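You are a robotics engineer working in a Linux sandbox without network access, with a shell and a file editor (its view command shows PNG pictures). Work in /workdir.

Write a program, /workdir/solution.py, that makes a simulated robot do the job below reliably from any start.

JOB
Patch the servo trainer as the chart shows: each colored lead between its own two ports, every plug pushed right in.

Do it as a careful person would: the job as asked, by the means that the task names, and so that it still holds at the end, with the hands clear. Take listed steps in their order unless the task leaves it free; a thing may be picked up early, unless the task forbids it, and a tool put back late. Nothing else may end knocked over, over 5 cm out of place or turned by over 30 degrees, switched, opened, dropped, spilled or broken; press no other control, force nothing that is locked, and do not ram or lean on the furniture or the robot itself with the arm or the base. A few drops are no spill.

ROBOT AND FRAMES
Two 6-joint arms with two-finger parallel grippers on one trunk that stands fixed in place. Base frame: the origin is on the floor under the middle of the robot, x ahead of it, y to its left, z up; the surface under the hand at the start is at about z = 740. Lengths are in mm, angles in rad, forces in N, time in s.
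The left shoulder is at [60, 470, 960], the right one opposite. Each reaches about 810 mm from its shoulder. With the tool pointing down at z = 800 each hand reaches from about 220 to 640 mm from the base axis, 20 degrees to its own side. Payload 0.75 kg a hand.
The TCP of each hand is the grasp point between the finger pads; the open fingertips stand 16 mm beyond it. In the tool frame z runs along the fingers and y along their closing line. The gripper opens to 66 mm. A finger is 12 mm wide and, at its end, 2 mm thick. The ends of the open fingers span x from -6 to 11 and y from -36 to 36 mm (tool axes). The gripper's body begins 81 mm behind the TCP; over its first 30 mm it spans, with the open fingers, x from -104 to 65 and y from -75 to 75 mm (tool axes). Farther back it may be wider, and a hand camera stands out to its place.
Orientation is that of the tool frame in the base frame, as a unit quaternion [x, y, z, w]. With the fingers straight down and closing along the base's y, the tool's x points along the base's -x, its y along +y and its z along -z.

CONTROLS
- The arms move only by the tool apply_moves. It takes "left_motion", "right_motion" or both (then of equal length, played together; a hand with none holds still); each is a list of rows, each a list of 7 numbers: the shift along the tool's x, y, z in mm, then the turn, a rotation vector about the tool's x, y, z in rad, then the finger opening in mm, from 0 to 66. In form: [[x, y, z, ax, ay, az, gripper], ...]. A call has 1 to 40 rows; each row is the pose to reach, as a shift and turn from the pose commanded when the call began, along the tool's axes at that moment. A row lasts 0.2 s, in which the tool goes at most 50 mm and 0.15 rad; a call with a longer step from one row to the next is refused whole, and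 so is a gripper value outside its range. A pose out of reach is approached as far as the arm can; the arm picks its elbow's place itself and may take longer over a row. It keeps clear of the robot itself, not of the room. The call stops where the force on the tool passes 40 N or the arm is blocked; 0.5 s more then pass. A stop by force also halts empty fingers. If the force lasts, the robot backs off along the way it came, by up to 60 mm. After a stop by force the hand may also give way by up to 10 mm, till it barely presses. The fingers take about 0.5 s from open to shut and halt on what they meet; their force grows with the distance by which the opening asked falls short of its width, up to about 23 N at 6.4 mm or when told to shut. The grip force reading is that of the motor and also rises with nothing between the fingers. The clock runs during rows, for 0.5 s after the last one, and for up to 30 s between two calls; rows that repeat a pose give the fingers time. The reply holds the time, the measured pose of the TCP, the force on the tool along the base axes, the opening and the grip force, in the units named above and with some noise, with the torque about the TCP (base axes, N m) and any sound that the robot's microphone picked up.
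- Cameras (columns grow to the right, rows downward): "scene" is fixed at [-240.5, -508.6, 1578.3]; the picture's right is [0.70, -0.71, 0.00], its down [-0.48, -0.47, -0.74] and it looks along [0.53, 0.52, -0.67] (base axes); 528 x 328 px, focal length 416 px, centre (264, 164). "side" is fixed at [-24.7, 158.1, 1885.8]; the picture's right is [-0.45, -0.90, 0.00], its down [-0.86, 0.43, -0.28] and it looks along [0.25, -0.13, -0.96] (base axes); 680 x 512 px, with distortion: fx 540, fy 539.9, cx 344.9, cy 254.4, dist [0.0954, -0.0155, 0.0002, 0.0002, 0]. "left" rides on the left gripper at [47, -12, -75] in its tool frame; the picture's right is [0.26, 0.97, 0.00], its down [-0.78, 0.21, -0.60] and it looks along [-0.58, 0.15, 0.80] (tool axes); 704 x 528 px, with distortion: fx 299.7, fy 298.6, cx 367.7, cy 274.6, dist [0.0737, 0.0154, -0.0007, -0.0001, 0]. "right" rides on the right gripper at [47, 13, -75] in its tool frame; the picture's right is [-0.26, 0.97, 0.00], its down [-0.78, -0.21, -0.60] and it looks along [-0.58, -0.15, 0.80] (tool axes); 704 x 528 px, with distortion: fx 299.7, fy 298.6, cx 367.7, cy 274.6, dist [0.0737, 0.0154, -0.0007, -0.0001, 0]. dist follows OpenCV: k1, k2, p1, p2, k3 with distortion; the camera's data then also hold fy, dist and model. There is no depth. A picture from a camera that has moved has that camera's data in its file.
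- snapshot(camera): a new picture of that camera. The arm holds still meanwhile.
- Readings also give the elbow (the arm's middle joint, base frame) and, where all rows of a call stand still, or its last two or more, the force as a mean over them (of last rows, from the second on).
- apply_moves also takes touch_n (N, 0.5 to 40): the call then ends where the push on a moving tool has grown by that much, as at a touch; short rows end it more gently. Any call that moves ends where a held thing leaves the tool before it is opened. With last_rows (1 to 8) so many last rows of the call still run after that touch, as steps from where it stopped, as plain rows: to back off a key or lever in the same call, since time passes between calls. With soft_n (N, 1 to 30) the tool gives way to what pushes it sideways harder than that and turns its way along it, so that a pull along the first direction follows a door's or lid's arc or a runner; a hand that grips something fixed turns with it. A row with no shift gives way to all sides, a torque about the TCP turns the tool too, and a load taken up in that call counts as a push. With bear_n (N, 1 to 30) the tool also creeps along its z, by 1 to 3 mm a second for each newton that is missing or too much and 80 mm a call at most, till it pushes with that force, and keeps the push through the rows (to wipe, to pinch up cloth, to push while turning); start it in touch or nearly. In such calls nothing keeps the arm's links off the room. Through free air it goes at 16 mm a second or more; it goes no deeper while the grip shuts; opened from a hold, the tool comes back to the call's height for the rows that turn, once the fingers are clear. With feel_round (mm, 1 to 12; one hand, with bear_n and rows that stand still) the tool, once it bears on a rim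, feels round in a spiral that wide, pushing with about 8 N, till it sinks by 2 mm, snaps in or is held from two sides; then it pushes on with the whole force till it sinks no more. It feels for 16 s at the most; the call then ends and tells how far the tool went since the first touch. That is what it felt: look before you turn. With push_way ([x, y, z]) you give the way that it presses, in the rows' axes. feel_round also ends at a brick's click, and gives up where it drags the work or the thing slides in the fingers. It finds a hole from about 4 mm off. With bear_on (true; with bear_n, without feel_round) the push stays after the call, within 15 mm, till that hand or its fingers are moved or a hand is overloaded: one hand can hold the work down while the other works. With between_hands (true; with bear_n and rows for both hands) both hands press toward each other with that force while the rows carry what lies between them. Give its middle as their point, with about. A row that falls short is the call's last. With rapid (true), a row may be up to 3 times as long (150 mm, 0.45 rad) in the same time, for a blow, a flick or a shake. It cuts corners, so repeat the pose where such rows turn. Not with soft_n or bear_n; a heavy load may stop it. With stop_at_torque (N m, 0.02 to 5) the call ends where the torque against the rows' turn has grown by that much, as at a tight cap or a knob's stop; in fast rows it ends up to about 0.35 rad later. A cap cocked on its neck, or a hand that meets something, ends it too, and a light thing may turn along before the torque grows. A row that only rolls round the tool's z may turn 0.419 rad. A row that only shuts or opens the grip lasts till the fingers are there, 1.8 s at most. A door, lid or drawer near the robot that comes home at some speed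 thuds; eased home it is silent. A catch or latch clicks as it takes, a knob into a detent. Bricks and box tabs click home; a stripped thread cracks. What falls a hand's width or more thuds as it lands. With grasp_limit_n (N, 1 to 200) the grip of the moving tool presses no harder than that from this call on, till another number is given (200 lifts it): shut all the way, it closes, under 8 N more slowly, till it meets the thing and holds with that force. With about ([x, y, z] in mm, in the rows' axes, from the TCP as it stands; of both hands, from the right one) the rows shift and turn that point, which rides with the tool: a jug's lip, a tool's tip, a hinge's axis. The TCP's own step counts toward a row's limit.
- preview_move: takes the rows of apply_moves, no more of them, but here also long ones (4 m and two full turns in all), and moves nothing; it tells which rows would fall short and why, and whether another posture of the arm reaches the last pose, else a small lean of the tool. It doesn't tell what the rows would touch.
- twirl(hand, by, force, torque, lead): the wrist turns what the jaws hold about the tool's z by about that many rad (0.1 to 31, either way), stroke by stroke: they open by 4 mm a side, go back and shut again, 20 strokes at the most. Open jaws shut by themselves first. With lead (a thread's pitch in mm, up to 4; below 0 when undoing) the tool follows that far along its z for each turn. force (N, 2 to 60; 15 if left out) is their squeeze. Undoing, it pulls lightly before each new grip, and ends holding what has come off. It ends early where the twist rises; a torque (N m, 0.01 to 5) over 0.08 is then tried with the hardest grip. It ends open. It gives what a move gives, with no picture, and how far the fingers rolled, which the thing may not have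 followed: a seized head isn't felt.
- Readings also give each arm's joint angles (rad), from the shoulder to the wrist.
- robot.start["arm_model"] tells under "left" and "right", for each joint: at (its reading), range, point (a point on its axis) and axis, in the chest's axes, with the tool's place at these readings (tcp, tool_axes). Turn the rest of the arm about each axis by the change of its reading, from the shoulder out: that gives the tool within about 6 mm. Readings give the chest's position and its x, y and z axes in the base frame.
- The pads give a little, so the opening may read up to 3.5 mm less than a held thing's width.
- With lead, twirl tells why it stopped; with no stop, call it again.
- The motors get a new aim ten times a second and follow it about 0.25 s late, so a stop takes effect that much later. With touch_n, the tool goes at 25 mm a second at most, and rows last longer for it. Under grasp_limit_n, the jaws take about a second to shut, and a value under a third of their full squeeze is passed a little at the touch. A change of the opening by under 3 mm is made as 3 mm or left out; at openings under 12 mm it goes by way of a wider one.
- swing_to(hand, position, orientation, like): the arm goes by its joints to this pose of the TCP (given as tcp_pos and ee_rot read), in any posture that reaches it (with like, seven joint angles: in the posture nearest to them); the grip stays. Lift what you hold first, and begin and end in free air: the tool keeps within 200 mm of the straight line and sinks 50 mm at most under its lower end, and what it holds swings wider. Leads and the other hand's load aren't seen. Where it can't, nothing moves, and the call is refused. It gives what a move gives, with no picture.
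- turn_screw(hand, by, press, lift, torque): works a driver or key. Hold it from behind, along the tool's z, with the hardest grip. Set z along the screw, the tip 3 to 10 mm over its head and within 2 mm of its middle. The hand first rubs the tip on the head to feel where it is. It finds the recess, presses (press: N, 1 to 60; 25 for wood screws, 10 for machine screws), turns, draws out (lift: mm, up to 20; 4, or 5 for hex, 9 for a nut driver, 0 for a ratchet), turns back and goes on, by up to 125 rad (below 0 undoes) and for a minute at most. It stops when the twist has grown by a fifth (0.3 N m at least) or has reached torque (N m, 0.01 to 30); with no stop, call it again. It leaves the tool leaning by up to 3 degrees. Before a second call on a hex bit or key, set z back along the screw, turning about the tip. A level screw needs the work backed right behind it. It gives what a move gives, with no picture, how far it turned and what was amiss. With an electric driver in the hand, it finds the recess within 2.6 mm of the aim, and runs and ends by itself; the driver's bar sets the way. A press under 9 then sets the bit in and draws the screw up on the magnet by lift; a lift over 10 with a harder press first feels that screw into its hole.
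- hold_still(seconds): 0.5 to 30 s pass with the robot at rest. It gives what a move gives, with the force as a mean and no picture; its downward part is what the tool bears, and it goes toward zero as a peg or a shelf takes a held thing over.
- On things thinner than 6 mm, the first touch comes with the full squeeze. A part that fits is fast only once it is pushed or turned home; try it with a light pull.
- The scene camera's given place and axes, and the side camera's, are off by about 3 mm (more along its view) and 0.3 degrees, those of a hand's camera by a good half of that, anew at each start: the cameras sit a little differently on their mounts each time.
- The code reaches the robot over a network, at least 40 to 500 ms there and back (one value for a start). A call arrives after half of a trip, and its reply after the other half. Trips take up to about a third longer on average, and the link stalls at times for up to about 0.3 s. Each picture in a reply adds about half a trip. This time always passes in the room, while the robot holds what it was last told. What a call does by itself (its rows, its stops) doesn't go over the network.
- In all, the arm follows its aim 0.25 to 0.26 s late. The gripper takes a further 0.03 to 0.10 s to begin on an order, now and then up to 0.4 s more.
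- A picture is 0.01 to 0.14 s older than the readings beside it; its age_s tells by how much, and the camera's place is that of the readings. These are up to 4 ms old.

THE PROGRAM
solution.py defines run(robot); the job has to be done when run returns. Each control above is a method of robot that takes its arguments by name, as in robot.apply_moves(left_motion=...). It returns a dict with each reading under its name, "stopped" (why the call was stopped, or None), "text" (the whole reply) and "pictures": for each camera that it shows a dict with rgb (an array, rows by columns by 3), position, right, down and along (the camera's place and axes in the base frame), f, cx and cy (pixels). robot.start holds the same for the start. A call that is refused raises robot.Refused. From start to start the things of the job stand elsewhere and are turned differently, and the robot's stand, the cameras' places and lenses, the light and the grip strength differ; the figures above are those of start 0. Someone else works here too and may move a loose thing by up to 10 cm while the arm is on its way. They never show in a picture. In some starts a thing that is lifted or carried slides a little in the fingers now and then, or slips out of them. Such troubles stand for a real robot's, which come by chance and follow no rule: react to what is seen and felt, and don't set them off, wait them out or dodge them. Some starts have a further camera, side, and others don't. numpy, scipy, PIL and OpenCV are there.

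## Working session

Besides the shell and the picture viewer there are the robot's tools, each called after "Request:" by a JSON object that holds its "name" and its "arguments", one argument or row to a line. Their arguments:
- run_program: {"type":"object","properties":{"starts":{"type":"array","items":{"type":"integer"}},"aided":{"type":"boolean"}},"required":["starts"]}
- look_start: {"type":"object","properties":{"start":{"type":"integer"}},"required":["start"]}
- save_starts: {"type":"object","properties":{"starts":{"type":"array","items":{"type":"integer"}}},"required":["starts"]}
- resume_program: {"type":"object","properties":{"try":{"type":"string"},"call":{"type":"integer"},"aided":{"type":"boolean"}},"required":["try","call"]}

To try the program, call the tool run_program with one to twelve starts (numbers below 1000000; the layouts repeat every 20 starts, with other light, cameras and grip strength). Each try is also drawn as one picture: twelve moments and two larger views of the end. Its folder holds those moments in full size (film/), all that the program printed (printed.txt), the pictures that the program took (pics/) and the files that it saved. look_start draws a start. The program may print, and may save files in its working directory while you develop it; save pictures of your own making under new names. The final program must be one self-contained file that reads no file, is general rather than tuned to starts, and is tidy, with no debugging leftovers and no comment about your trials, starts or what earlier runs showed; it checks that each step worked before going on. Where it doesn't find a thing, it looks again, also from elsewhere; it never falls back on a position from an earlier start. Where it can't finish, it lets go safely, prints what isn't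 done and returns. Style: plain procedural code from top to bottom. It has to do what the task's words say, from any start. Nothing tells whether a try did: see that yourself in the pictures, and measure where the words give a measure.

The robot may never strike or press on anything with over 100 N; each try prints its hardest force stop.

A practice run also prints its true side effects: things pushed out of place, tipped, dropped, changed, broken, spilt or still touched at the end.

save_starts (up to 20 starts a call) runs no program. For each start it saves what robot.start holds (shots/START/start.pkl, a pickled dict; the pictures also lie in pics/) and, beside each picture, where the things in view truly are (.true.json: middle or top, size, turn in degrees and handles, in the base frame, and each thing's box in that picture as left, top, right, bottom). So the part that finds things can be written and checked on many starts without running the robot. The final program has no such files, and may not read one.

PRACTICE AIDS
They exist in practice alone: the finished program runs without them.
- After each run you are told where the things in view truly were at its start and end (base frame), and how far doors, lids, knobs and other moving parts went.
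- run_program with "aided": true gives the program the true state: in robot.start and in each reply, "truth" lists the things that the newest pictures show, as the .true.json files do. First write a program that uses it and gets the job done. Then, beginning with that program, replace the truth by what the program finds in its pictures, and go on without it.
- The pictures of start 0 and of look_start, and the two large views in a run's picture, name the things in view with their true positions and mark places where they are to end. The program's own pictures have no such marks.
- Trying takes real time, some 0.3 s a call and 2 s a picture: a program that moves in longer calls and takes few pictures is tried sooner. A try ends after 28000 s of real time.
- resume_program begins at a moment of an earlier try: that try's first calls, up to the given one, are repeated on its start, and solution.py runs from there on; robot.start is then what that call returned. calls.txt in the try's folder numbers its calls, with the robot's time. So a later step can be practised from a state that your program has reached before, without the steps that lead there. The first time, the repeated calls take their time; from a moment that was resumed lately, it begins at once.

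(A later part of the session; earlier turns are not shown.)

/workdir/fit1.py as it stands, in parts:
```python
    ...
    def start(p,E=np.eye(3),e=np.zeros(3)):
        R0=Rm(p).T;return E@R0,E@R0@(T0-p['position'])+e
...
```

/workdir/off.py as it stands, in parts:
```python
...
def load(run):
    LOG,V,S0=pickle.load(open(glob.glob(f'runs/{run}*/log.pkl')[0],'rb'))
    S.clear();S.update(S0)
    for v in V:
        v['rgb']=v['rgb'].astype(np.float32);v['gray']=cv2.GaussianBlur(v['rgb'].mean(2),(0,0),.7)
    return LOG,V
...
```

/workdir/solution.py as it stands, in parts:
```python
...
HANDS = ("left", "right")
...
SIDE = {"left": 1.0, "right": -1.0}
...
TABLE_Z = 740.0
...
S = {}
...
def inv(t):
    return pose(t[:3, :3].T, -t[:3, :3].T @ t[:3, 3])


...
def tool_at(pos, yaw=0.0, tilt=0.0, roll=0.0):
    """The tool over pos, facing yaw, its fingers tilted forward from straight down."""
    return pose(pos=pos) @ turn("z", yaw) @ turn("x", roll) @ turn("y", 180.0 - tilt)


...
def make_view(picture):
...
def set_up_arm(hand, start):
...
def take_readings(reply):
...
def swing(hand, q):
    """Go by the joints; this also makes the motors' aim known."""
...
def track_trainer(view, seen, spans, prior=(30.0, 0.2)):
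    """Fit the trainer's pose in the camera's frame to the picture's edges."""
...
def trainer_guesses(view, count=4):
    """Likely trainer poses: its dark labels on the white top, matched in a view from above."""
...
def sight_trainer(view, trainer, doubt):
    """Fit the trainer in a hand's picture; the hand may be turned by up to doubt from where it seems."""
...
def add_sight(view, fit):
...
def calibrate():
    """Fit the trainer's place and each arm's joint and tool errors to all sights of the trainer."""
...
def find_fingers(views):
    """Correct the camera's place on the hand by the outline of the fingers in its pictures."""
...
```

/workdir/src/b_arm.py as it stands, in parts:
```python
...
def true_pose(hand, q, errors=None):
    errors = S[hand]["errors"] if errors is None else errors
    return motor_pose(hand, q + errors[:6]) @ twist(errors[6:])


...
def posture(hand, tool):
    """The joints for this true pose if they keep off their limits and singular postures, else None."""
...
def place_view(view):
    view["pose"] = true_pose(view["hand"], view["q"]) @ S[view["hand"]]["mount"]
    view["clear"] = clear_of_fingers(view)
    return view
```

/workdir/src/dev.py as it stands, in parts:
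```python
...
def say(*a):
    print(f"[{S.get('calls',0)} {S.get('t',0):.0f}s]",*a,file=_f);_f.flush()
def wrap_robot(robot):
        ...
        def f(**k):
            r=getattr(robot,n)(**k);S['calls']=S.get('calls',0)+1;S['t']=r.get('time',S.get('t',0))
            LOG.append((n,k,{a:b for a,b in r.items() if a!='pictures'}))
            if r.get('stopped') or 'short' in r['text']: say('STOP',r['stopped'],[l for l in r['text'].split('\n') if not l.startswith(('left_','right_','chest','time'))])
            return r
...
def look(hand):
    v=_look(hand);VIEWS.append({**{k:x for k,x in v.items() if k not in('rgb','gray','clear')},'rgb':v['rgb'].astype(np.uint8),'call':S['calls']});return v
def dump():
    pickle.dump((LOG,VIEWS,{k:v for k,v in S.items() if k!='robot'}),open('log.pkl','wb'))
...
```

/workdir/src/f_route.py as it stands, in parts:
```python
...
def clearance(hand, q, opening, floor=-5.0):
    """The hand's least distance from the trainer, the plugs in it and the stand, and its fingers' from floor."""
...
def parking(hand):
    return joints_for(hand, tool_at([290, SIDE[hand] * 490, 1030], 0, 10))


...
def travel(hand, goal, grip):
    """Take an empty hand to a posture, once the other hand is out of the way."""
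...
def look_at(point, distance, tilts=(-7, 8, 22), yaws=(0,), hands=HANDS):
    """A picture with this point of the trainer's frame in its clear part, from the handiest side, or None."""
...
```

```bash
cd /workdir; cat old/xlib.py; cat old/x2.py; cat off.py sh.py zs.py t15.py
```

```text
def rough_trainer(pictures):
    fits=[]
    for name in ("side","scene"):
        if name in pictures:
            view=make_view(pictures[name])
            for guess in trainer_guesses(view):
                fits.append((track_trainer(view,inv(view["pose"])@guess,(3,2,2),(5,.005))["hits"],guess))
    return max(fits,key=lambda f:f[0])[1]
def go(hand,T,step=35,**k):
    qs=[joints_for(hand,t) for t in line(hand_pose(hand),T,step)]
    ok=follow(hand,qs,**k)
    say(hand,T[:3,3],'err',hand_pose(hand)[:3,3]-T[:3,3],((S[hand]['q']-qs[-1])*1000).round(),'F',S[hand]['force'],'open',S[hand]['opening']);return ok
def startup(robot):
    S['robot']=wrap_robot(robot)
    for h in HANDS: set_up_arm(h,robot.start)
    take_readings(robot.start);S['sights']=[]
    S['trainer']=rough_trainer(robot.start['pictures']);say(S['trainer'][:3,3])
    for h in HANDS: swing(h,joints_for(h,tool_at([300,SIDE[h]*350,1020],0,20)))
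    for h in HANDS:
        s=SIDE[h];vs=[]
        for p,y,t,r in (([310,150,1000],-15,40,0),([330,120,1000],0,65,0),([380,100,920],-30,40,0),([400,150,860],15,35,0),([330,250,850],-45,20,0),([380,330,880],-60,30,0),([330,100,840],0,5,0),([400,60,860],40,35,0),([330,350,980],0,10,0)):
            go(h,tool_at([p[0],s*p[1],p[2]],s*y,t,s*r),rest=1);vs.append(look(h))
        say(find_fingers(vs))
        for v in vs:
            v['pose']=true_pose(h,v['q'])@S[h]['mount'];v['clear']=clear_of_fingers(v)
            n=sum(x['hand']==h for x in S['sights']);f=sight_trainer(v,S['trainer'],.13 if n==0 else .05 if n<5 else 0)
            if add_sight(v,f):m=calibrate()
            say(f['hits'],f['share'])
        say(m,S['trainer'][:3,3],heading(S['trainer']))
def rough_trainer(pictures):
    fits=[]
    for name in ("side","scene"):
        if name in pictures:
            view=make_view(pictures[name])
            for guess in trainer_guesses(view):
                fits.append((track_trainer(view,inv(view["pose"])@guess,(3,2,2),(5,.005))["hits"],guess))
    return max(fits,key=lambda f:f[0])[1]
def go(hand,T,step=35,**k):
    qs=[joints_for(hand,t) for t in line(hand_pose(hand),T,step)]
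    ok=follow(hand,qs,**k)
    say(hand,T[:3,3],'err',hand_pose(hand)[:3,3]-T[:3,3],((S[hand]['q']-qs[-1])*1000).round(),'F',S[hand]['force'],'open',S[hand]['opening']);return ok
def startup(robot):
    S['robot']=wrap_robot(robot)
    for h in HANDS: set_up_arm(h,robot.start)
    take_readings(robot.start);S['sights']=[]
    S['trainer']=rough_trainer(robot.start['pictures']);say(S['trainer'][:3,3])
    for h in HANDS: swing(h,joints_for(h,tool_at([300,SIDE[h]*350,1020],0,20)))
    for h in HANDS:
        s=SIDE[h];vs=[]
        for p,y,t,r in (([310,150,1000],-15,40,0),([330,120,1000],0,65,0),([380,100,920],-30,40,0),([400,150,860],15,35,0),([330,250,850],-45,20,0),([380,330,880],-60,30,0),([330,100,840],0,5,0),([400,60,860],40,35,0),([330,350,980],0,10,0)):
            go(h,tool_at([p[0],s*p[1],p[2]],s*y,t,s*r),rest=1);vs.append(look(h))
        say(find_fingers(vs))
        for v in vs:
            v['pose']=true_pose(h,v['q'])@S[h]['mount'];v['clear']=clear_of_fingers(v)
            n=sum(x['hand']==h for x in S['sights']);f=sight_trainer(v,S['trainer'],.13 if n==0 else .05 if n<5 else 0)
            if add_sight(v,f):m=calibrate()
            say(f['hits'],f['share'])
        say(m,S['trainer'][:3,3],heading(S['trainer']))
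def run(robot):
    try:
        startup(robot)
        h='left'
        go(h,tool_at([270,300,930],0,-5),rest=1);v=look(h)
        P=[p for p in plugs_on_table(v,['red'])];say([(p['pose'][:3,3],heading(p['pose']),p['share']) for p in P])
        p=max(P,key=lambda p:p['pose'][1,3])['pose']
        def grasp(p,up,tilt=25): return tool_at(carry(p,[0,0,0])+[0,0,up],heading(p),tilt)@shift(-2,0,-9.5)
        go(h,grasp(p,45),grip=40,rest=2);v=look(h)
        P=[p for p in plugs_on_table(v,['red'])];say([(p['pose'][:3,3],heading(p['pose']),p['share']) for p in P])
        if P:p=P[0]['pose']
        S['plug']=p
        go('right',tool_at([330,-20,900],80,45),rest=1)
        go(h,grasp(p,15),grip=28,step=10,rest=2);look(h)
        go(h,grasp(p,2),step=4,rest=2);look(h);look('right')
        play(h,[S[h]['aim']]*5,[0]*5);say(S[h]['opening'],LOG[-1][2]['text']);look(h)
        S['held']=inv(hand_pose(h))@p
        go(h,grasp(p,43),step=10,rest=1);look(h);look('right')
        port=S['trainer']@shift(0,PORT_Y[0],PORT_Z)
        go(h,port@shift(-47-40,0,0)@inv(S['held']),step=20,rest=1);look(h);look('right')
        go(h,port@shift(-47-6,0,0)@inv(S['held']),step=8,rest=1);look(h);look('right')
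    finally: dump()
import pickle,time,glob,json,sys
exec(''.join(open(f).read() for f in sorted(glob.glob('src/[a-k]_*.py'))))
from lib0 import mont
np.set_printoptions(suppress=True,linewidth=200,precision=2)
def say(*a):print(*a)
def load(run):
    LOG,V,S0=pickle.load(open(glob.glob(f'runs/{run}*/log.pkl')[0],'rb'))
    S.clear();S.update(S0)
    for v in V:
        v['rgb']=v['rgb'].astype(np.float32);v['gray']=cv2.GaussianBlur(v['rgb'].mean(2),(0,0),.7)
    return LOG,V
def repose(v):
    v['pose']=true_pose(v['hand'],v['q'])@S[v['hand']]['mount'];return v
def u8(a,g=1): return np.clip(255*(np.maximum(np.nan_to_num(a),0)/255.)**g,0,255).astype(np.uint8)
def save(name,im): cv2.imwrite('v/'+name+'.png',np.ascontiguousarray(im[:,:,::-1]))
def plane(v,T,xr,yr,s,g=1,grid=10):
    X,Y=np.meshgrid(np.arange(*xr,s),np.arange(*yr,s));im=u8(sample(v['rgb'],project(v,carry(T,np.stack([X,Y,X*0],-1))),0.),g).copy()
    if grid:
        for x in range(int(np.ceil(xr[0]/grid))*grid,int(xr[1]),grid):
            c=int(round((x-xr[0])/s));im[::4,c]=(255,0,255) if x else (255,0,0);cv2.putText(im,str(x),(c+1,9),0,.33,(0,0,255),1)
        for y in range(int(np.ceil(yr[0]/grid))*grid,int(yr[1]),grid):
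            c=int(round((y-yr[0])/s));im[c,::4]=(255,0,255) if y else (255,0,0);cv2.putText(im,str(y),(0,c-1),0,.33,(0,0,255),1)
    return im
exec(open('off.py').read())
LOG,V=load(sys.argv[1]);ks=eval(sys.argv[2]);n=int(sys.argv[3]) if len(sys.argv)>3 else 3
ims=[]
for k in ks:
    im=u8(V[k]['rgb'],.7).copy();cv2.putText(im,f"{k%len(V)} {V[k]['hand'][0]} c{V[k]['call']}",(5,25),0,.8,(255,0,255),2);ims.append(im)
w=min(704,1600//n);mont(ims,n,'v/a.png',(w,w*3//4))
exec(open('off.py').read())
LOG,V=load(sys.argv[1]);ks=eval(sys.argv[2])
ims=[]
for k in ks:
    v=V[k];x0,y0=(320,130) if v['hand']=='left' else (300,130)
    im=cv2.resize(u8(v['rgb'],.55)[y0:y0+200,x0:x0+110],None,fx=2.5,fy=2.5,interpolation=cv2.INTER_CUBIC);cv2.putText(im,f"{k%len(V)} c{v['call']}",(5,25),0,.8,(255,0,255),2);ims.append(im)
mont(ims,min(len(ims),6),'v/a.png')
import json,pickle,numpy as np,glob
T=pickle.load(open('trainers.pkl','rb'));L={}
for n in range(20):
    t=T[n][1][:3,3];fx=470 if t[0]<495 else 520;fy=round((t[1]-10)/50)*50+10
    th={}
    for f in glob.glob(f'shots/{n}/pics/*.true.json'):
        for x in json.load(open(f))['things']: th[(x['name'],tuple(x['centre']))]=x
    o=f'{n:2d} {fx} {fy:4d} ';L[n]={'face':(fx,fy)}
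    for c in ('red','black','blue','yellow','green'):
        P=sorted([x['centre'] for k,x in th.items() if k[0]==c+' plug'],key=lambda p:-p[1]);L[n][c]=P
        o+=c[:3]+' '+' '.join(f'({p[0]-fx:.0f},{p[1]-fy:.0f})' for p in P)+' '
    for k,x in th.items():
        if k[0]=='orange lead':
            C=np.array(x['corners']);C=C[np.argsort(-C[:,1])][[0,-1]];L[n]['orange']=C;o+='ora '+' '.join(f'({p[0]-fx:.0f},{p[1]-fy:.0f})' for p in C)
    print(o)
pickle.dump(L,open('layouts.pkl','wb'))
```

```bash
cd /workdir; cat old/x4.py; python3 t15.py 2>/dev/null | head -60
```

```text
import re
def run(robot):
    S['robot']=robot
    for h in HANDS: set_up_arm(h,robot.start)
    take_readings(robot.start)
    for h in HANDS: swing(h,joints_for(h,tool_at([300,SIDE[h]*350,1020],0,20)))
    h='left';R=[]
    def probe(y,z,yaw,tilt,roll,g,tag):
        T=tool_at([320,y,z],yaw,tilt,roll)
        if motor_joints(h,T) is None:return
        rows=[untwist(inv(S[h]['aim'])@t).tolist()+[g] for t in (tool_at([320,y,930],yaw/2,tilt,roll),shift(0,0,100)@T,T,shift(-170,0,0)@T)]
        t=robot.preview_move(left_motion=rows)['text'];m=re.search(r'row 4: (.*?); short by ([\d.]+)',t)
        x=150+float(m.group(2)) if m else None;R.append((y,z,yaw,tilt,roll,g,tag,x,t))
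        say(tag,y,z,yaw,tilt,roll,g,x,'' if m and 'body' in m.group(1) else t[:150])
    probe(100,756,-90,0,-25,22,'open');probe(100,756,-90,0,-25,66,'open')
    play(h,[S[h]['aim']]*5,[22]*5)
    probe(100,756,-90,0,-25,66,'half')
    for y,yaw in ((60,-90),(380,90),(380,-90)):
        for tilt in (0,20):
            for roll in (0,10,20,35):
                probe(y,756,yaw,tilt,roll*np.sign(yaw),22,'half')
    for y in (60,380):
        for z in (756,800,830,860,900):probe(y,z,0,0,0,22,'z')
        for yaw,tilt in ((0,-20),(0,25),(-135,25),(-150,35),(-60,0)):probe(y,756,yaw,tilt,0,22,'yaw')
    pickle.dump(R,open('probe.pkl','wb'))
 0 470   60 red (-234,457) (-256,152) bla (-172,427) (-201,122) blu (-184,-84) (-153,-389) yel (-62,-177) (-84,-482) gre (-76,145) (-36,-380) ora (-96,315) (-100,-341)
 1 520   60 red (-268,420) (-273,114) bla (-176,469) (-67,183) blu (-266,-128) (-224,-431) yel (-207,-125) (-158,-427) gre (-142,200) (-70,-317) ora (-4,337) (-115,-306)
 2 520   60 red (-247,448) (-237,142) bla (-204,295) (-253,-7) blu (-261,-117) (-234,-422) yel (-186,-82) (-180,-388) gre (-165,321) (-179,-205) ora (-67,374) (-47,-282)
 3 520  -40 red (-258,392) (-269,86) bla (-177,444) (-193,139) blu (-264,-65) (-271,-371) yel (-206,-78) (-211,-384) gre (-28,318) (-55,-207) ora (-123,329) (-93,-326)
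 4 520   60 red (-267,359) (-249,53) bla (-151,388) (-140,83) blu (-205,-13) (-243,-317) yel (-131,-69) (-197,-367) gre (-47,120) (-74,-405) ora (-29,336) (-32,-320)
 5 470  -40 red (-257,353) (-251,47) bla (-184,377) (-193,71) blu (-217,-21) (-246,-325) yel (-54,-212) (-146,-503) gre (-48,134) (-148,-382) ora (-95,455) (-127,-200)
 6 520   10 red (-252,340) (-245,34) bla (-149,444) (-188,141) blu (-231,-59) (-225,-365) yel (-189,-160) (-137,-461) gre (-135,138) (-67,-383) ora (-72,405) (-12,-248)
 7 470  110 red (-272,319) (-236,15) bla (-188,404) (-195,98) blu (-269,-91) (-245,-396) yel (-70,-192) (-156,-486) gre (-155,220) (-156,-306) ora (-75,376) (-49,-279)
 8 520   60 red (-251,374) (-246,68) bla (-127,463) (-73,162) blu (-226,-154) (-236,-460) yel (-47,-171) (-141,-462) gre (-155,252) (-57,-264) ora (-111,335) (-171,-317)
 9 520   10 red (-264,409) (-245,103) bla (-28,302) (-200,106) blu (-178,-110) (-161,-415) yel (-83,-157) (-74,-463) gre (-106,238) (-16,-277) ora (-151,371) (-122,-284)
10 520   10 red (-268,380) (-272,74) bla (-188,386) (-199,81) blu (-182,-150) (-180,-456) yel (-193,-39) (-212,-344) gre (-42,370) (-81,-155) ora (-24,434) (-40,-222)
11 520   60 red (-273,289) (-274,-17) bla (-223,419) (-189,115) blu (-229,-18) (-250,-323) yel (-198,-109) (-153,-412) gre (-85,203) (-36,-321) ora (-141,262) (-98,-393)
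12 520   10 red (-155,486) (-234,191) bla (-114,496) (-130,194) blu (-267,-59) (-232,-363) yel (-188,-110) (-149,-414) gre (-49,343) (-138,-176) ora (-54,373) (-13,-281)
13 520  110 red (-274,418) (-269,112) bla (-216,337) (-132,43) blu (-274,-97) (-253,-402) yel (-207,-121) (-160,-424) gre (-56,240) (-48,-282) ora (-20,270) (-82,-382)
14 470  -40 red (-253,351) (-240,46) bla (-187,366) (-193,60) blu (-240,-92) (-223,-397) yel (-186,-141) (-168,-447) gre (-148,320) (-152,-206) ora (-64,369) (-32,-286)
15 470  -40 red (-255,440) (-245,134) bla (-177,412) (-138,109) blu (-229,-37) (-246,-342) yel (-193,-68) (-170,-373) gre (-76,300) (-34,-211) ora (-6,423) (-90,-227)
16 520   10 red (-265,418) (-258,112) bla (-186,419) (-134,118) blu (-248,-24) (-269,-329) yel (-200,-33) (-212,-338) gre (-14,154) (-28,-371) ora (-150,302) (-152,-353)
17 520   10 red (-243,382) (-232,76) bla (-175,338) (-82,51) blu (-268,-114) (-235,-418) yel (-202,-153) (-157,-456) gre (-72,271) (-86,-255) ora (-133,336) (-142,-314)
18 520   10 red (-249,439) (-259,133) bla (-206,376) (-187,71) blu (-257,-57) (-250,-363) yel (-258,36) (-208,-266) gre (-47,177) (-52,-349) ora (-6,433) (-32,-223)
19 520   10 red (-269,357) (-257,52) bla (-221,435) (-213,129) blu (-184,-61) (-233,-363) yel (-77,-152) (-159,-447) gre (-32,293) (-155,-216) ora (-122,438) (-36,-209)
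```

View /workdir/start0/pics/000_side.png

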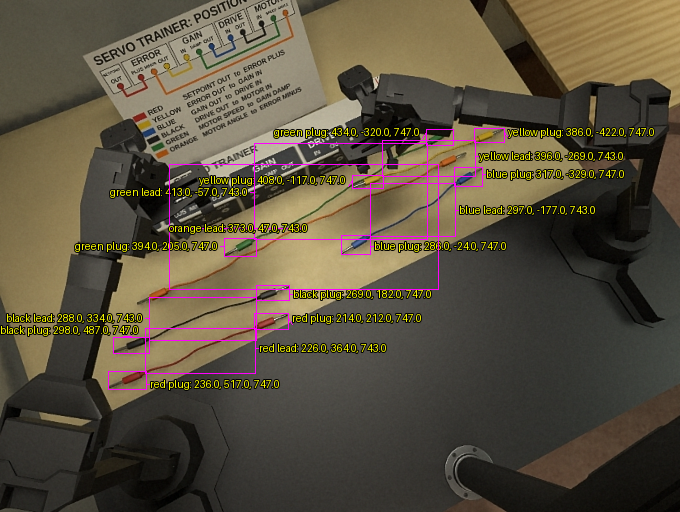

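```bash
cd /workdir; cat > src/g_start.py <<'EOF'


# ---------------------------------------------------------------- getting bearings

BEARING_POSES = ((-210, 150, 260, -15, 40), (-140, 100, 190, -30, 40), (-120, 150, 130, 15, 35), (-190, 250, 110, -45, 20),
                 (-140, 330, 140, -80, 25), (-190, 100, 100, 0, 5), (-130, 80, 125, 60, 30))


def likely_trainers(pictures):
    fits = []
    for picture in pictures:
        view = make_view(picture)
        for guess in trainer_guesses(view):
            fits.append((track_trainer(view, inv(view["pose"]) @ guess, (3, 2, 2), (5.0, 0.005))["hits"], guess))
    return [guess for _, guess in sorted(fits, key=lambda fit: -fit[0])]


def learn_hand(hand):
    """Look at the trainer from several postures to learn where this hand truly is."""
    views, found = [], 0
    for x, y, z, yaw, tilt in BEARING_POSES:
        place = [S["trainer"][0, 3] + x, SIDE[hand] * y, TABLE_Z + z]
        q = posture(hand, tool_at(place, SIDE[hand] * yaw, tilt))
        if q is None or clearance(hand, q, 66, 40) < 10 or not travel(hand, q, 66):
            continue
        views.append(look(hand))
        fit = sight_trainer(views[-1], S["trainer"], 0.05 if found else 0.13)
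        say(hand, "sight", fit["hits"], round(fit["share"], 2))  #D
        if add_sight(views[-1], fit):
            found += 1
            calibrate()
        elif not found and len(views) == 2:
            break
    if found < 3:
        return False
    off = find_fingers(views)
    miss = calibrate()
    say(hand, off, miss, S["trainer"][:3, 3], S[hand]["errors"] * np.repeat([57.3, 57.3, 1, 57.3], 3))  #D
    return True


def get_bearings(robot):
    """Find the trainer and calibrate both hands on it."""
    for hand in HANDS:
        set_up_arm(hand, robot.start)
    take_readings(robot.start)
    for hand in HANDS:
        swing(hand, parking(hand))
    pictures = [robot.start["pictures"][name] for name in ("side", "scene") if name in robot.start["pictures"]]
    for attempt in range(4):
        if attempt:
            camera = ("scene", "left", "right")[attempt - 1]
            pictures = [S["robot"].snapshot(camera=camera)["pictures"][camera]]
        S["trainer"], S["sights"] = likely_trainers(pictures)[0], []
        say("trainer guess", S["trainer"][:3, 3])  #D
        if all(learn_hand(hand) for hand in HANDS):
            return True
        for hand in HANDS:
            S[hand]["errors"] = np.zeros(12)
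            swing(hand, parking(hand))
    return False
EOF
cat > x.py <<'EOF'
def run(robot):
    try:
        S['robot']=wrap_robot(robot);S['plugged']={}
        say(get_bearings(robot))
        for y in (-400,-150,150,400):
            h='left' if y>0 else 'right'
            for x in (-230,-70):
                v=look_at((x,y,0),400,hands=(h,));say(x,y,v is not None and (inv(S['trainer'])@v['pose'])[:3,3])
            if abs(y)==150:
                v=look_at((245,y/3,200),400,tilts=(65,55),hands=(h,));say('chart',v is not None and (inv(S['trainer'])@v['pose'])[:3,3])
        for n in ('side','scene'):
            if n in robot.start['pictures']: S['robot'].snapshot(camera=n)
    finally: dump()
EOF
cat > mk.sh <<'EOF'
#!/bin/bash
cd /workdir; cat src/[a-k]_*.py src/dev.py $1 > solution.py; python3 -m py_compile solution.py && wc -l solution.py
EOF
chmod +x mk.sh; ./mk.sh x.py; grep -n "def mont" -A12 lib0.py
```

```text
1011 solution.py
18:def mont(ims,n,name,sz=None):
19-    sz=sz or ims[0].shape[1::-1]
20-    ims=[cv2.resize(i,sz,interpolation=cv2.INTER_AREA) if i.shape[1::-1]!=tuple(sz) else i for i in ims]
21-    while len(ims)%n: ims.append(ims[0]*0)
22-    cv2.imwrite(name,np.vstack([np.hstack(ims[i:i+n]) for i in range(0,len(ims),n)])[:,:,::-1])
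```

Request:
{"name": "run_program", "arguments": {
  "starts": [20,24,27,29,32,36]
}}

```text
start 20: the program ran to its end; ended at 121 s after 54 calls; force stops 0; side effects: none; picture: runs/012_start20/film.png
truly, at the start (base frame, mm): red lead middle [226.0, 364.0, 743.0]; red plug middle [236.0, 517.0, 747.0], turned 167.0 degrees; red plug middle [214.0, 212.0, 747.0], turned 6.0 degrees; yellow lead middle [396.0, -269.0, 743.0]; yellow plug middle [408.0, -117.0, 747.0], turned 166.0 degrees; yellow plug middle [386.0, -422.0, 747.0], turned 166.0 degrees; blue lead middle [297.0, -177.0, 743.0]; blue plug middle [286.0, -24.0, 747.0], turned 177.0 degrees; blue plug middle [317.0, -329.0, 747.0], turned 14.0 degrees; black lead middle [288.0, 334.0, 743.0]; black plug middle [298.0, 487.0, 747.0], turned 3.0 degrees; black plug middle [269.0, 182.0, 747.0], turned 166.0 degrees; green lead middle [413.0, -57.0, 743.0]; green plug middle [394.0, 205.0, 747.0], turned 175.0 degrees; green plug middle [434.0, -320.0, 747.0], turned 175.0 degrees; orange lead middle [373.0, 47.0, 743.0]
truly, at the end (base frame, mm): red lead middle [226.0, 364.0, 743.0]; red plug middle [236.0, 517.0, 747.0], turned 167.0 degrees; red plug middle [214.0, 212.0, 747.0], turned 6.0 degrees; yellow lead middle [396.0, -269.0, 743.0]; yellow plug middle [408.0, -117.0, 747.0], turned 166.0 degrees; yellow plug middle [386.0, -422.0, 747.0], turned 166.0 degrees; blue lead middle [297.0, -177.0, 743.0]; blue plug middle [286.0, -24.0, 747.0], turned 177.0 degrees; blue plug middle [317.0, -329.0, 747.0], turned 14.0 degrees; black lead middle [288.0, 334.0, 743.0]; black plug middle [298.0, 487.0, 747.0], turned 3.0 degrees; black plug middle [269.0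, 182.0, 747.0], turned 166.0 degrees; green lead middle [413.0, -57.0, 743.0]; green plug middle [394.0, 205.0, 747.0], turned 175.0 degrees; green plug middle [434.0, -320.0, 747.0], turned 175.0 degrees; orange lead middle [373.0, 47.0, 743.0]

start 24: the program ran to its end; ended at 117 s after 54 calls; force stops 0; side effects: none; picture: runs/012_start24/film.png
truly, at the start (base frame, mm): red lead middle [263.0, 266.0, 743.0]; red plug middle [253.0, 419.0, 747.0], turned 175.0 degrees; red plug middle [271.0, 113.0, 747.0], turned 13.0 degrees; yellow lead middle [355.0, -158.0, 743.0]; yellow plug middle [389.0, -9.0, 747.0], turned 158.0 degrees; yellow plug middle [323.0, -307.0, 747.0], turned 157.0 degrees; blue lead middle [292.0, -105.0, 743.0]; blue plug middle [315.0, 47.0, 747.0], turned 164.0 degrees; blue plug middle [277.0, -257.0, 747.0], turned 1.0 degrees; black lead middle [379.0, 296.0, 743.0]; black plug middle [369.0, 448.0, 747.0], turned 10.0 degrees; black plug middle [380.0, 143.0, 747.0], turned 174.0 degrees; green lead middle [459.0, -82.0, 743.0]; green plug middle [473.0, 180.0, 747.0], turned 167.0 degrees; green plug middle [446.0, -345.0, 747.0], turned 168.0 degrees; orange lead middle [490.0, 68.0, 743.0]
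truly, at the end (base frame, mm): red lead middle [263.0, 266.0, 743.0]; red plug middle [253.0, 419.0, 747.0], turned 175.0 degrees; red plug middle [271.0, 113.0, 747.0], turned 13.0 degrees; yellow lead middle [355.0, -158.0, 743.0]; yellow plug middle [389.0, -9.0, 747.0], turned 158.0 degrees; yellow plug middle [323.0, -307.0, 747.0], turned 157.0 degrees; blue lead middle [292.0, -105.0, 743.0]; blue plug middle [315.0, 47.0, 747.0], turned 164.0 degrees; blue plug middle [277.0, -257.0, 747.0], turned 1.0 degrees; black lead middle [379.0, 296.0, 743.0]; black plug middle [369.0, 448.0, 747.0], turned 10.0 degrees; black plug middle [380.0, 143.0, 747.0], turned 174.0 degrees; green lead middle [459.0, -82.0, 743.0]; green plug middle [473.0, 180.0, 747.0], turned 167.0 degrees; green plug middle [446.0, -345.0, 747.0], turned 168.0 degrees; orange lead middle [490.0, 68.0, 743.0]

start 27: the program ran to its end; ended at 119 s after 54 calls; force stops 0; side effects: none; picture: runs/012_start27/film.png
truly, at the start (base frame, mm): red lead middle [217.0, 277.0, 743.0]; red plug middle [198.0, 429.0, 747.0], turned 178.0 degrees; red plug middle [234.0, 125.0, 747.0], turned 16.0 degrees; yellow lead middle [358.0, -229.0, 743.0]; yellow plug middle [400.0, -82.0, 747.0], turned 156.0 degrees; yellow plug middle [314.0, -376.0, 747.0], turned 17.0 degrees; blue lead middle [209.0, -134.0, 743.0]; blue plug middle [201.0, 19.0, 747.0], turned 176.0 degrees; blue plug middle [225.0, -286.0, 747.0], turned 13.0 degrees; black lead middle [283.0, 361.0, 743.0]; black plug middle [282.0, 514.0, 747.0], turned 7.0 degrees; black plug middle [275.0, 208.0, 747.0], turned 170.0 degrees; green lead middle [314.0, 66.0, 743.0]; green plug middle [315.0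, 330.0, 747.0], turned 170.0 degrees; green plug middle [314.0, -196.0, 747.0], turned 171.0 degrees; orange lead middle [409.0, 158.0, 743.0]
truly, at the end (base frame, mm): red lead middle [217.0, 277.0, 743.0]; red plug middle [198.0, 429.0, 747.0], turned 178.0 degrees; red plug middle [234.0, 125.0, 747.0], turned 16.0 degrees; yellow lead middle [358.0, -229.0, 743.0]; yellow plug middle [400.0, -82.0, 747.0], turned 156.0 degrees; yellow plug middle [314.0, -376.0, 747.0], turned 17.0 degrees; blue lead middle [209.0, -134.0, 743.0]; blue plug middle [201.0, 19.0, 747.0], turned 176.0 degrees; blue plug middle [225.0, -286.0, 747.0], turned 13.0 degrees; black lead middle [283.0, 361.0, 743.0]; black plug middle [282.0, 514.0, 747.0], turned 7.0 degrees; black plug middle [275.0, 208.0, 747.0], turned 170.0 degrees; green lead middle [314.0, 66.0, 743.0]; green plug middle [315.0, 330.0, 747.0], turned 170.0 degrees; green plug middle [314.0, -196.0, 747.0], turned 171.0 degrees; orange lead middle [409.0, 158.0, 743.0]

start 29: the program ran to its end; ended at 121 s after 54 calls; force stops 0; side effects: none; picture: runs/012_start29/film.png
truly, at the start (base frame, mm): red lead middle [266.0, 266.0, 743.0]; red plug middle [256.0, 419.0, 747.0], turned 174.0 degrees; red plug middle [274.0, 114.0, 747.0], turned 13.0 degrees; yellow lead middle [440.0, -300.0, 743.0]; yellow plug middle [437.0, -147.0, 747.0], turned 172.0 degrees; yellow plug middle [446.0, -453.0, 747.0], turned 172.0 degrees; blue lead middle [346.0, -253.0, 743.0]; blue plug middle [342.0, -99.0, 747.0], turned 175.0 degrees; blue plug middle [359.0, -405.0, 747.0], turned 12.0 degrees; black lead middle [445.0, 178.0, 744.0]; black plug middle [492.0, 312.0, 747.0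], turned 163.0 degrees; black plug middle [320.0, 116.0, 747.0], turned 162.0 degrees; green lead middle [479.0, -6.0, 744.0]; green plug middle [414.0, 248.0, 747.0], turned -148.0 degrees; green plug middle [504.0, -267.0, 747.0], turned 179.0 degrees; orange lead middle [384.0, 54.0, 743.0]
truly, at the end (base frame, mm): red lead middle [266.0, 266.0, 743.0]; red plug middle [256.0, 419.0, 747.0], turned 174.0 degrees; red plug middle [274.0, 114.0, 747.0], turned 13.0 degrees; yellow lead middle [440.0, -300.0, 743.0]; yellow plug middle [437.0, -147.0, 747.0], turned 172.0 degrees; yellow plug middle [446.0, -453.0, 747.0], turned 172.0 degrees; blue lead middle [346.0, -253.0, 743.0]; blue plug middle [342.0, -99.0, 747.0], turned 175.0 degrees; blue plug middle [359.0, -405.0, 747.0], turned 12.0 degrees; black lead middle [445.0, 178.0, 744.0]; black plug middle [492.0, 312.0, 747.0], turned 163.0 degrees; black plug middle [320.0, 116.0, 747.0], turned 162.0 degrees; green lead middle [479.0, -6.0, 744.0]; green plug middle [414.0, 248.0, 747.0], turned -148.0 degrees; green plug middle [504.0, -267.0, 747.0], turned 179.0 degrees; orange lead middle [384.0, 54.0, 743.0]

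start 32: the program ran to its end; ended at 115 s after 54 calls; force stops 0; side effects: none; picture: runs/012_start32/film.png
truly, at the start (base frame, mm): red lead middle [326.0, 348.0, 743.0]; red plug middle [365.0, 496.0, 747.0], turned 156.0 degrees; red plug middle [286.0, 201.0, 747.0], turned -5.0 degrees; yellow lead middle [350.0, -252.0, 743.0]; yellow plug middle [332.0, -100.0, 747.0], turned 178.0 degrees; yellow plug middle [371.0, -404.0, 747.0], turned 177.0 degrees; blue lead middle [267.0, -201.0, 743.0]; blue plug middle [253.0, -49.0, 747.0], turned 178.0 degrees; blue plug middle [288.0, -353.0, 747.0], turned 15.0 degrees; black lead middle [412.0, 355.0, 743.0]; black plug middle [406.0, 506.0, 747.0], turned 14.0 degrees; black plug middle [390.0, 204.0, 747.0], turned 161.0 degrees; green lead middle [427.0, 93.0, 743.0]; green plug middle [471.0, 353.0, 747.0], turned 167.0 degrees; green plug middle [382.0, -166.0, 747.0], turned 162.0 degrees; orange lead middle [476.0, 56.0, 743.0]
truly, at the end (base frame, mm): red lead middle [326.0, 348.0, 743.0]; red plug middle [365.0, 496.0, 747.0], turned 156.0 degrees; red plug middle [286.0, 201.0, 747.0], turned -5.0 degrees; yellow lead middle [350.0, -252.0, 743.0]; yellow plug middle [332.0, -100.0, 747.0], turned 178.0 degrees; yellow plug middle [371.0, -404.0, 747.0], turned 177.0 degrees; blue lead middle [267.0, -201.0, 743.0]; blue plug middle [253.0, -49.0, 747.0], turned 178.0 degrees; blue plug middle [288.0, -353.0, 747.0], turned 15.0 degrees; black lead middle [412.0, 355.0, 743.0]; black plug middle [406.0, 506.0, 747.0], turned 14.0 degrees; black plug middle [390.0, 204.0, 747.0], turned 161.0 degrees; green lead middle [427.0, 93.0, 743.0]; green plug middle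 [471.0, 353.0, 747.0], turned 167.0 degrees; green plug middle [382.0, -166.0, 747.0], turned 162.0 degrees; orange lead middle [476.0, 56.0, 743.0]

start 36: the program ran to its end; ended at 124 s after 54 calls; force stops 0; side effects: none; picture: runs/012_start36/film.png
truly, at the start (base frame, mm): red lead middle [260.0, 275.0, 743.0]; red plug middle [255.0, 428.0, 747.0], turned 173.0 degrees; red plug middle [262.0, 122.0, 747.0], turned 11.0 degrees; yellow lead middle [313.0, -175.0, 743.0]; yellow plug middle [320.0, -23.0, 747.0], turned 168.0 degrees; yellow plug middle [308.0, -328.0, 747.0], turned 168.0 degrees; blue lead middle [257.0, -166.0, 743.0]; blue plug middle [272.0, -14.0, 747.0], turned 167.0 degrees; blue plug middle [251.0, -319.0, 747.0], turned 4.0 degrees; black lead middle [364.0, 279.0, 743.0]; black plug middle [334.0, 429.0, 747.0], turned 18.0 degrees; black plug middle [386.0, 128.0, 747.0], turned -178.0 degrees; green lead middle [498.0, -99.0, 743.0]; green plug middle [506.0, 164.0, 747.0], turned 169.0 degrees; green plug middle [492.0, -361.0, 747.0], turned 169.0 degrees; orange lead middle [370.0, -15.0, 743.0]
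truly, at the end (base frame, mm): red lead middle [260.0, 275.0, 743.0]; red plug middle [255.0, 428.0, 747.0], turned 173.0 degrees; red plug middle [262.0, 122.0, 747.0], turned 11.0 degrees; yellow lead middle [313.0, -175.0, 743.0]; yellow plug middle [320.0, -23.0, 747.0], turned 168.0 degrees; yellow plug middle [308.0, -328.0, 747.0], turned 168.0 degrees; blue lead middle [257.0, -166.0, 743.0]; blue plug middle [272.0, -14.0, 747.0], turned 167.0 degrees; blue plug middle [251.0, -319.0, 747.0], turned 4.0 degrees; black lead middle [364.0, 279.0, 743.0]; black plug middle [334.0, 429.0, 747.0], turned 18.0 degrees; black plug middle [386.0, 128.0, 747.0], turned -178.0 degrees; green lead middle [498.0, -99.0, 743.0]; green plug middle [506.0, 164.0, 747.0], turned 169.0 degrees; green plug middle [492.0, -361.0, 747.0], turned 169.0 degrees; orange lead middle [370.0, -15.0, 743.0]
```

```bash
cd /workdir; cat runs/012_start20/log.txt; for s in 24 27 29 32 36; do grep -v sight runs/012_start$s/log.txt | head -4; done; python3 sh.py 012_start29 'range(14,24)' 4
```

```text
[2 4s] trainer guess [468.  55. 740.]
[4 10s] left sight 606 0.85
[6 12s] left sight 386 0.81
[8 16s] left sight 271 0.9
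[10 22s] left sight 394 0.79
[12 27s] left sight 543 0.87
[14 34s] left sight 251 0.87
[16 38s] left sight 212 0.83
[16 38s] left (array([-0.4,  0.9, -0.4]), np.int64(56)) [3.6 1.4 2.1 1.2 2.6 1.3 1.4] [470.2  52.8 744.1] [ 0.  -0.7  0.2  2.8 -1.3  0.6 -0.1  1.4 -0.6 -0.1  0.1 -0.6]
[19 49s] right sight 562 0.88
[21 52s] right sight 453 0.79
[23 56s] right sight 141 0.75
[25 62s] right sight 302 0.76
[27 68s] right sight 459 0.78
[29 75s] right sight 218 0.78
[31 80s] right sight 101 0.78
[31 80s] right (array([ 1.2, -0.4, -1. ]), np.int64(56)) [3.6 1.4 2.1 1.2 2.6 1.4 1.4 5.2 2.4 8.1 6.3 3.8 2.9 8.1] [473.7  56.4 744.1] [-0.3 -0.4  0.4 -0.8  0.2 -1.8 -0.  -0.3  0.2  0.4 -0.4 -1.8]
[31 80s] True
[33 86s] -230 -400 [-223.8 -398.3  401. ]
[35 88s] -70 -400 [ -62.9 -400.7  400.7]
[37 91s] -230 -150 [-222.2 -254.   388.2]
[39 93s] -70 -150 [-166.  -250.1  376.8]
[41 98s] chart [-133.3  -86.8  324.8]
[44 106s] -230 150 [-220.4  153.   398.9]
[46 108s] -70 150 [-167.   150.6  389. ]
[48 113s] chart [-132.8   49.1  326.7]
[50 119s] -230 400 [-224.8  399.2  401.3]
[52 121s] -70 400 [-61.7 400.8 400.5]
[2 4s] trainer guess [513.  52. 740.]
[16 37s] left (array([-1.8, -0.2,  1.3]), np.int64(56)) [2.8 1.5 1.7 0.9 1.9 1.5 1.5] [515.8  49.8 741.6] [ 0.  -0.3  0.2  2.9 -0.5  1.9 -0.4 -0.3 -0.3 -0.  -0.2 -1.9]
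[31 78s] right (array([ 0.1, -0.6,  0.9]), np.int64(56)) [2.8 1.4 1.8 0.9 2.  1.5 1.5 2.2 1.1 8.1 1.  4.6 1.3 6.5] [522.6  57.5 741.6] [-0.3 -0.1 -0.1 -0.3  0.4 -0.4  1.2  0.3  0.8  0.1 -0.1 -0.4]
[31 78s] True
[2 4s] trainer guess [465. 106. 740.]
[16 39s] left (array([ 3.3, -0.3,  1.8]), np.int64(56)) [2.8 1.6 1.2 3.2 2.4 1.6 1.2] [461.3 110.7 742.8] [ 0.  -0.5  0.4 -0.6  2.5 -0.7  2.  -0.4 -0.4 -0.1 -0.1  0.7]
[31 79s] right (array([0.1, 1.7, 1.5]), np.int64(56)) [2.9 1.5 1.3 3.1 2.6 1.8 1.1 3.1 1.8 1.7 5.9 4.3 2.2 7.1] [466.6 116.8 742.3] [ 0.4 -0.5  0.6  1.2 -2.  -0.2  0.6 -0.5 -0.5  0.4 -0.1 -0.2]
[31 79s] True
[2 4s] trainer guess [519.   7. 740.]
[16 39s] left (array([ 2. , -2. , -0.6]), np.int64(56)) [3.3 1.7 1.4 6.3 2.6 2.1 2.2] [521.   16.7 742.7] [ 0.  -0.  -0.1 -2.1  1.4 -0.8  2.2  0.2 -0.  -0.5 -0.   0.8]
[31 81s] right (array([ 2. ,  0.4, -1.2]), np.int64(56)) [3.3 1.8 1.4 6.2 2.4 2.5 2.3 1.2 1.  2.1 0.8 3.9 1.5 6. ] [518.1  13.4 742.9] [ 1.  -0.3 -0.2 -1.3 -0.   0.6  1.6  0.7  0.8 -0.   0.3  0.6]
[31 81s] True
[2 4s] trainer guess [522.  10. 740.]
[16 38s] left (array([ 0.4, -0.4,  1.1]), np.int64(56)) [3.  1.7 1.  6.4 3.9 1.3 1.3] [506.2  -1.8 743.3] [ 0.  -0.7  0.2  3.4  2.3 -0.2  0.8 -1.3  0.  -0.  -0.1  0.2]
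[31 77s] right (array([ 0.4, -2.6,  3.2]), np.int64(56)) [3.  2.1 1.9 6.5 4.6 2.1 1.3 1.9 2.1 1.8 0.9 3.4 2.4 7. ] [521.2  13.9 742.6] [-0.4 -0.4  0.2  2.2 -1.6 -1.3  1.3 -0.7 -0.  -0.3 -0.  -1.3]
[31 77s] True
[2 4s] trainer guess [519.  13. 740.]
[16 40s] left (array([ 3.3, -0.7,  0.3]), np.int64(56)) [5.3 3.5 1.2 5.  3.2 2.8 2.5] [519.7   0.  743.1] [ 0.  -0.3  0.   2.6 -1.8  0.1  2.  -0.1  0.2 -0.5 -0.2 -0.1]
[31 83s] right (array([ 0.4, -0.4, -0.2]), np.int64(56)) [5.3 3.9 2.3 5.2 4.5 2.4 2.4 3.1 2.  2.  1.3 3.2 2.5 7. ] [524.3   5.7 741.7] [-2.3 -0.1 -0.2  4.2  0.9 -0.3  1.2 -0.1 -0.6  0.1 -0.  -0.3]
[31 83s] True
```

View /workdir/v/a.png

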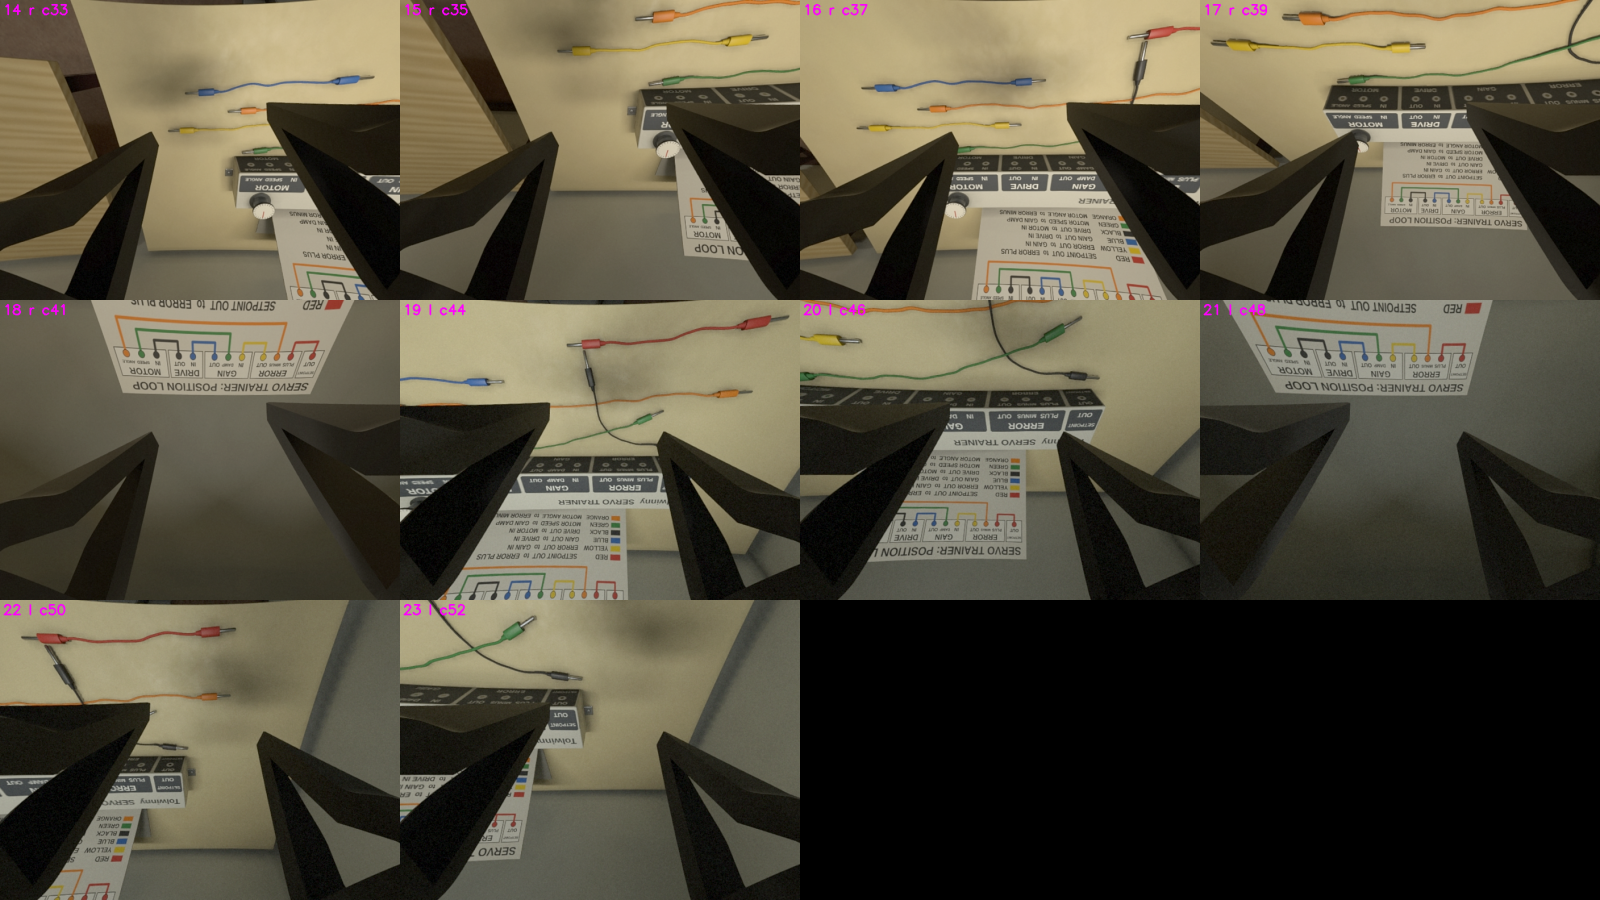

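```bash
cd /workdir; cat > t17.py <<'EOF'
exec(open('off.py').read())
D={}
for s in (20,24,27,29,32,36):
    LOG,V=load(f'012_start{s}');out=[]
    for k,v in enumerate(V):
        place_view(v);f=sight_trainer(v,S['trainer'],.05 if k>=14 else .03)
        if f['hits']>100 and f['share']>.6:
            sp=3*np.linalg.inv(f['info']+np.eye(6)*1e-4)
            rel=inv(f['seen'])@inv(S[v['hand']]['mount']) # tool in trainer
            pred=inv(S['trainer'])@true_pose(v['hand'],v['q'])
            out.append(dict(k=k,hand=v['hand'],q=v['q'],seen=f['seen'],sp=sp))
            if s in(24,32):print(s,k,v['hand'][0],f['hits'],(rel[:3,3]-pred[:3,3]).round(1),np.degrees(Rotation.from_matrix(rel[:3,:3]@pred[:3,:3].T).as_rotvec()).round(1),np.degrees(np.sqrt(np.diag(sp)[3:])).round(2),v['q'].round(1))
    D[s]=(out,{k:S[k] for k in('left','right','trainer')})
pickle.dump(D,open('cal12.pkl','wb'))
EOF
python3 t17.py
```

```text
Traceback (most recent call last):
  File "/workdir/t17.py", line 6, in <module>
    place_view(v);f=sight_trainer(v,S['trainer'],.05 if k>=14 else .03)
                    ~~~~~~~~~~~~~^^^^^^^^^^^^^^^^^^^^^^^^^^^^^^^^^^^^^^
  File "<string>", line 461, in sight_trainer
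  File "<string>", line 127, in sample
cv2.error: OpenCV(4.12.0) /io/opencv/modules/imgproc/src/imgwarp.cpp:1703: error: (-215:Assertion failed) !_map1.empty() in function 'remap'
```

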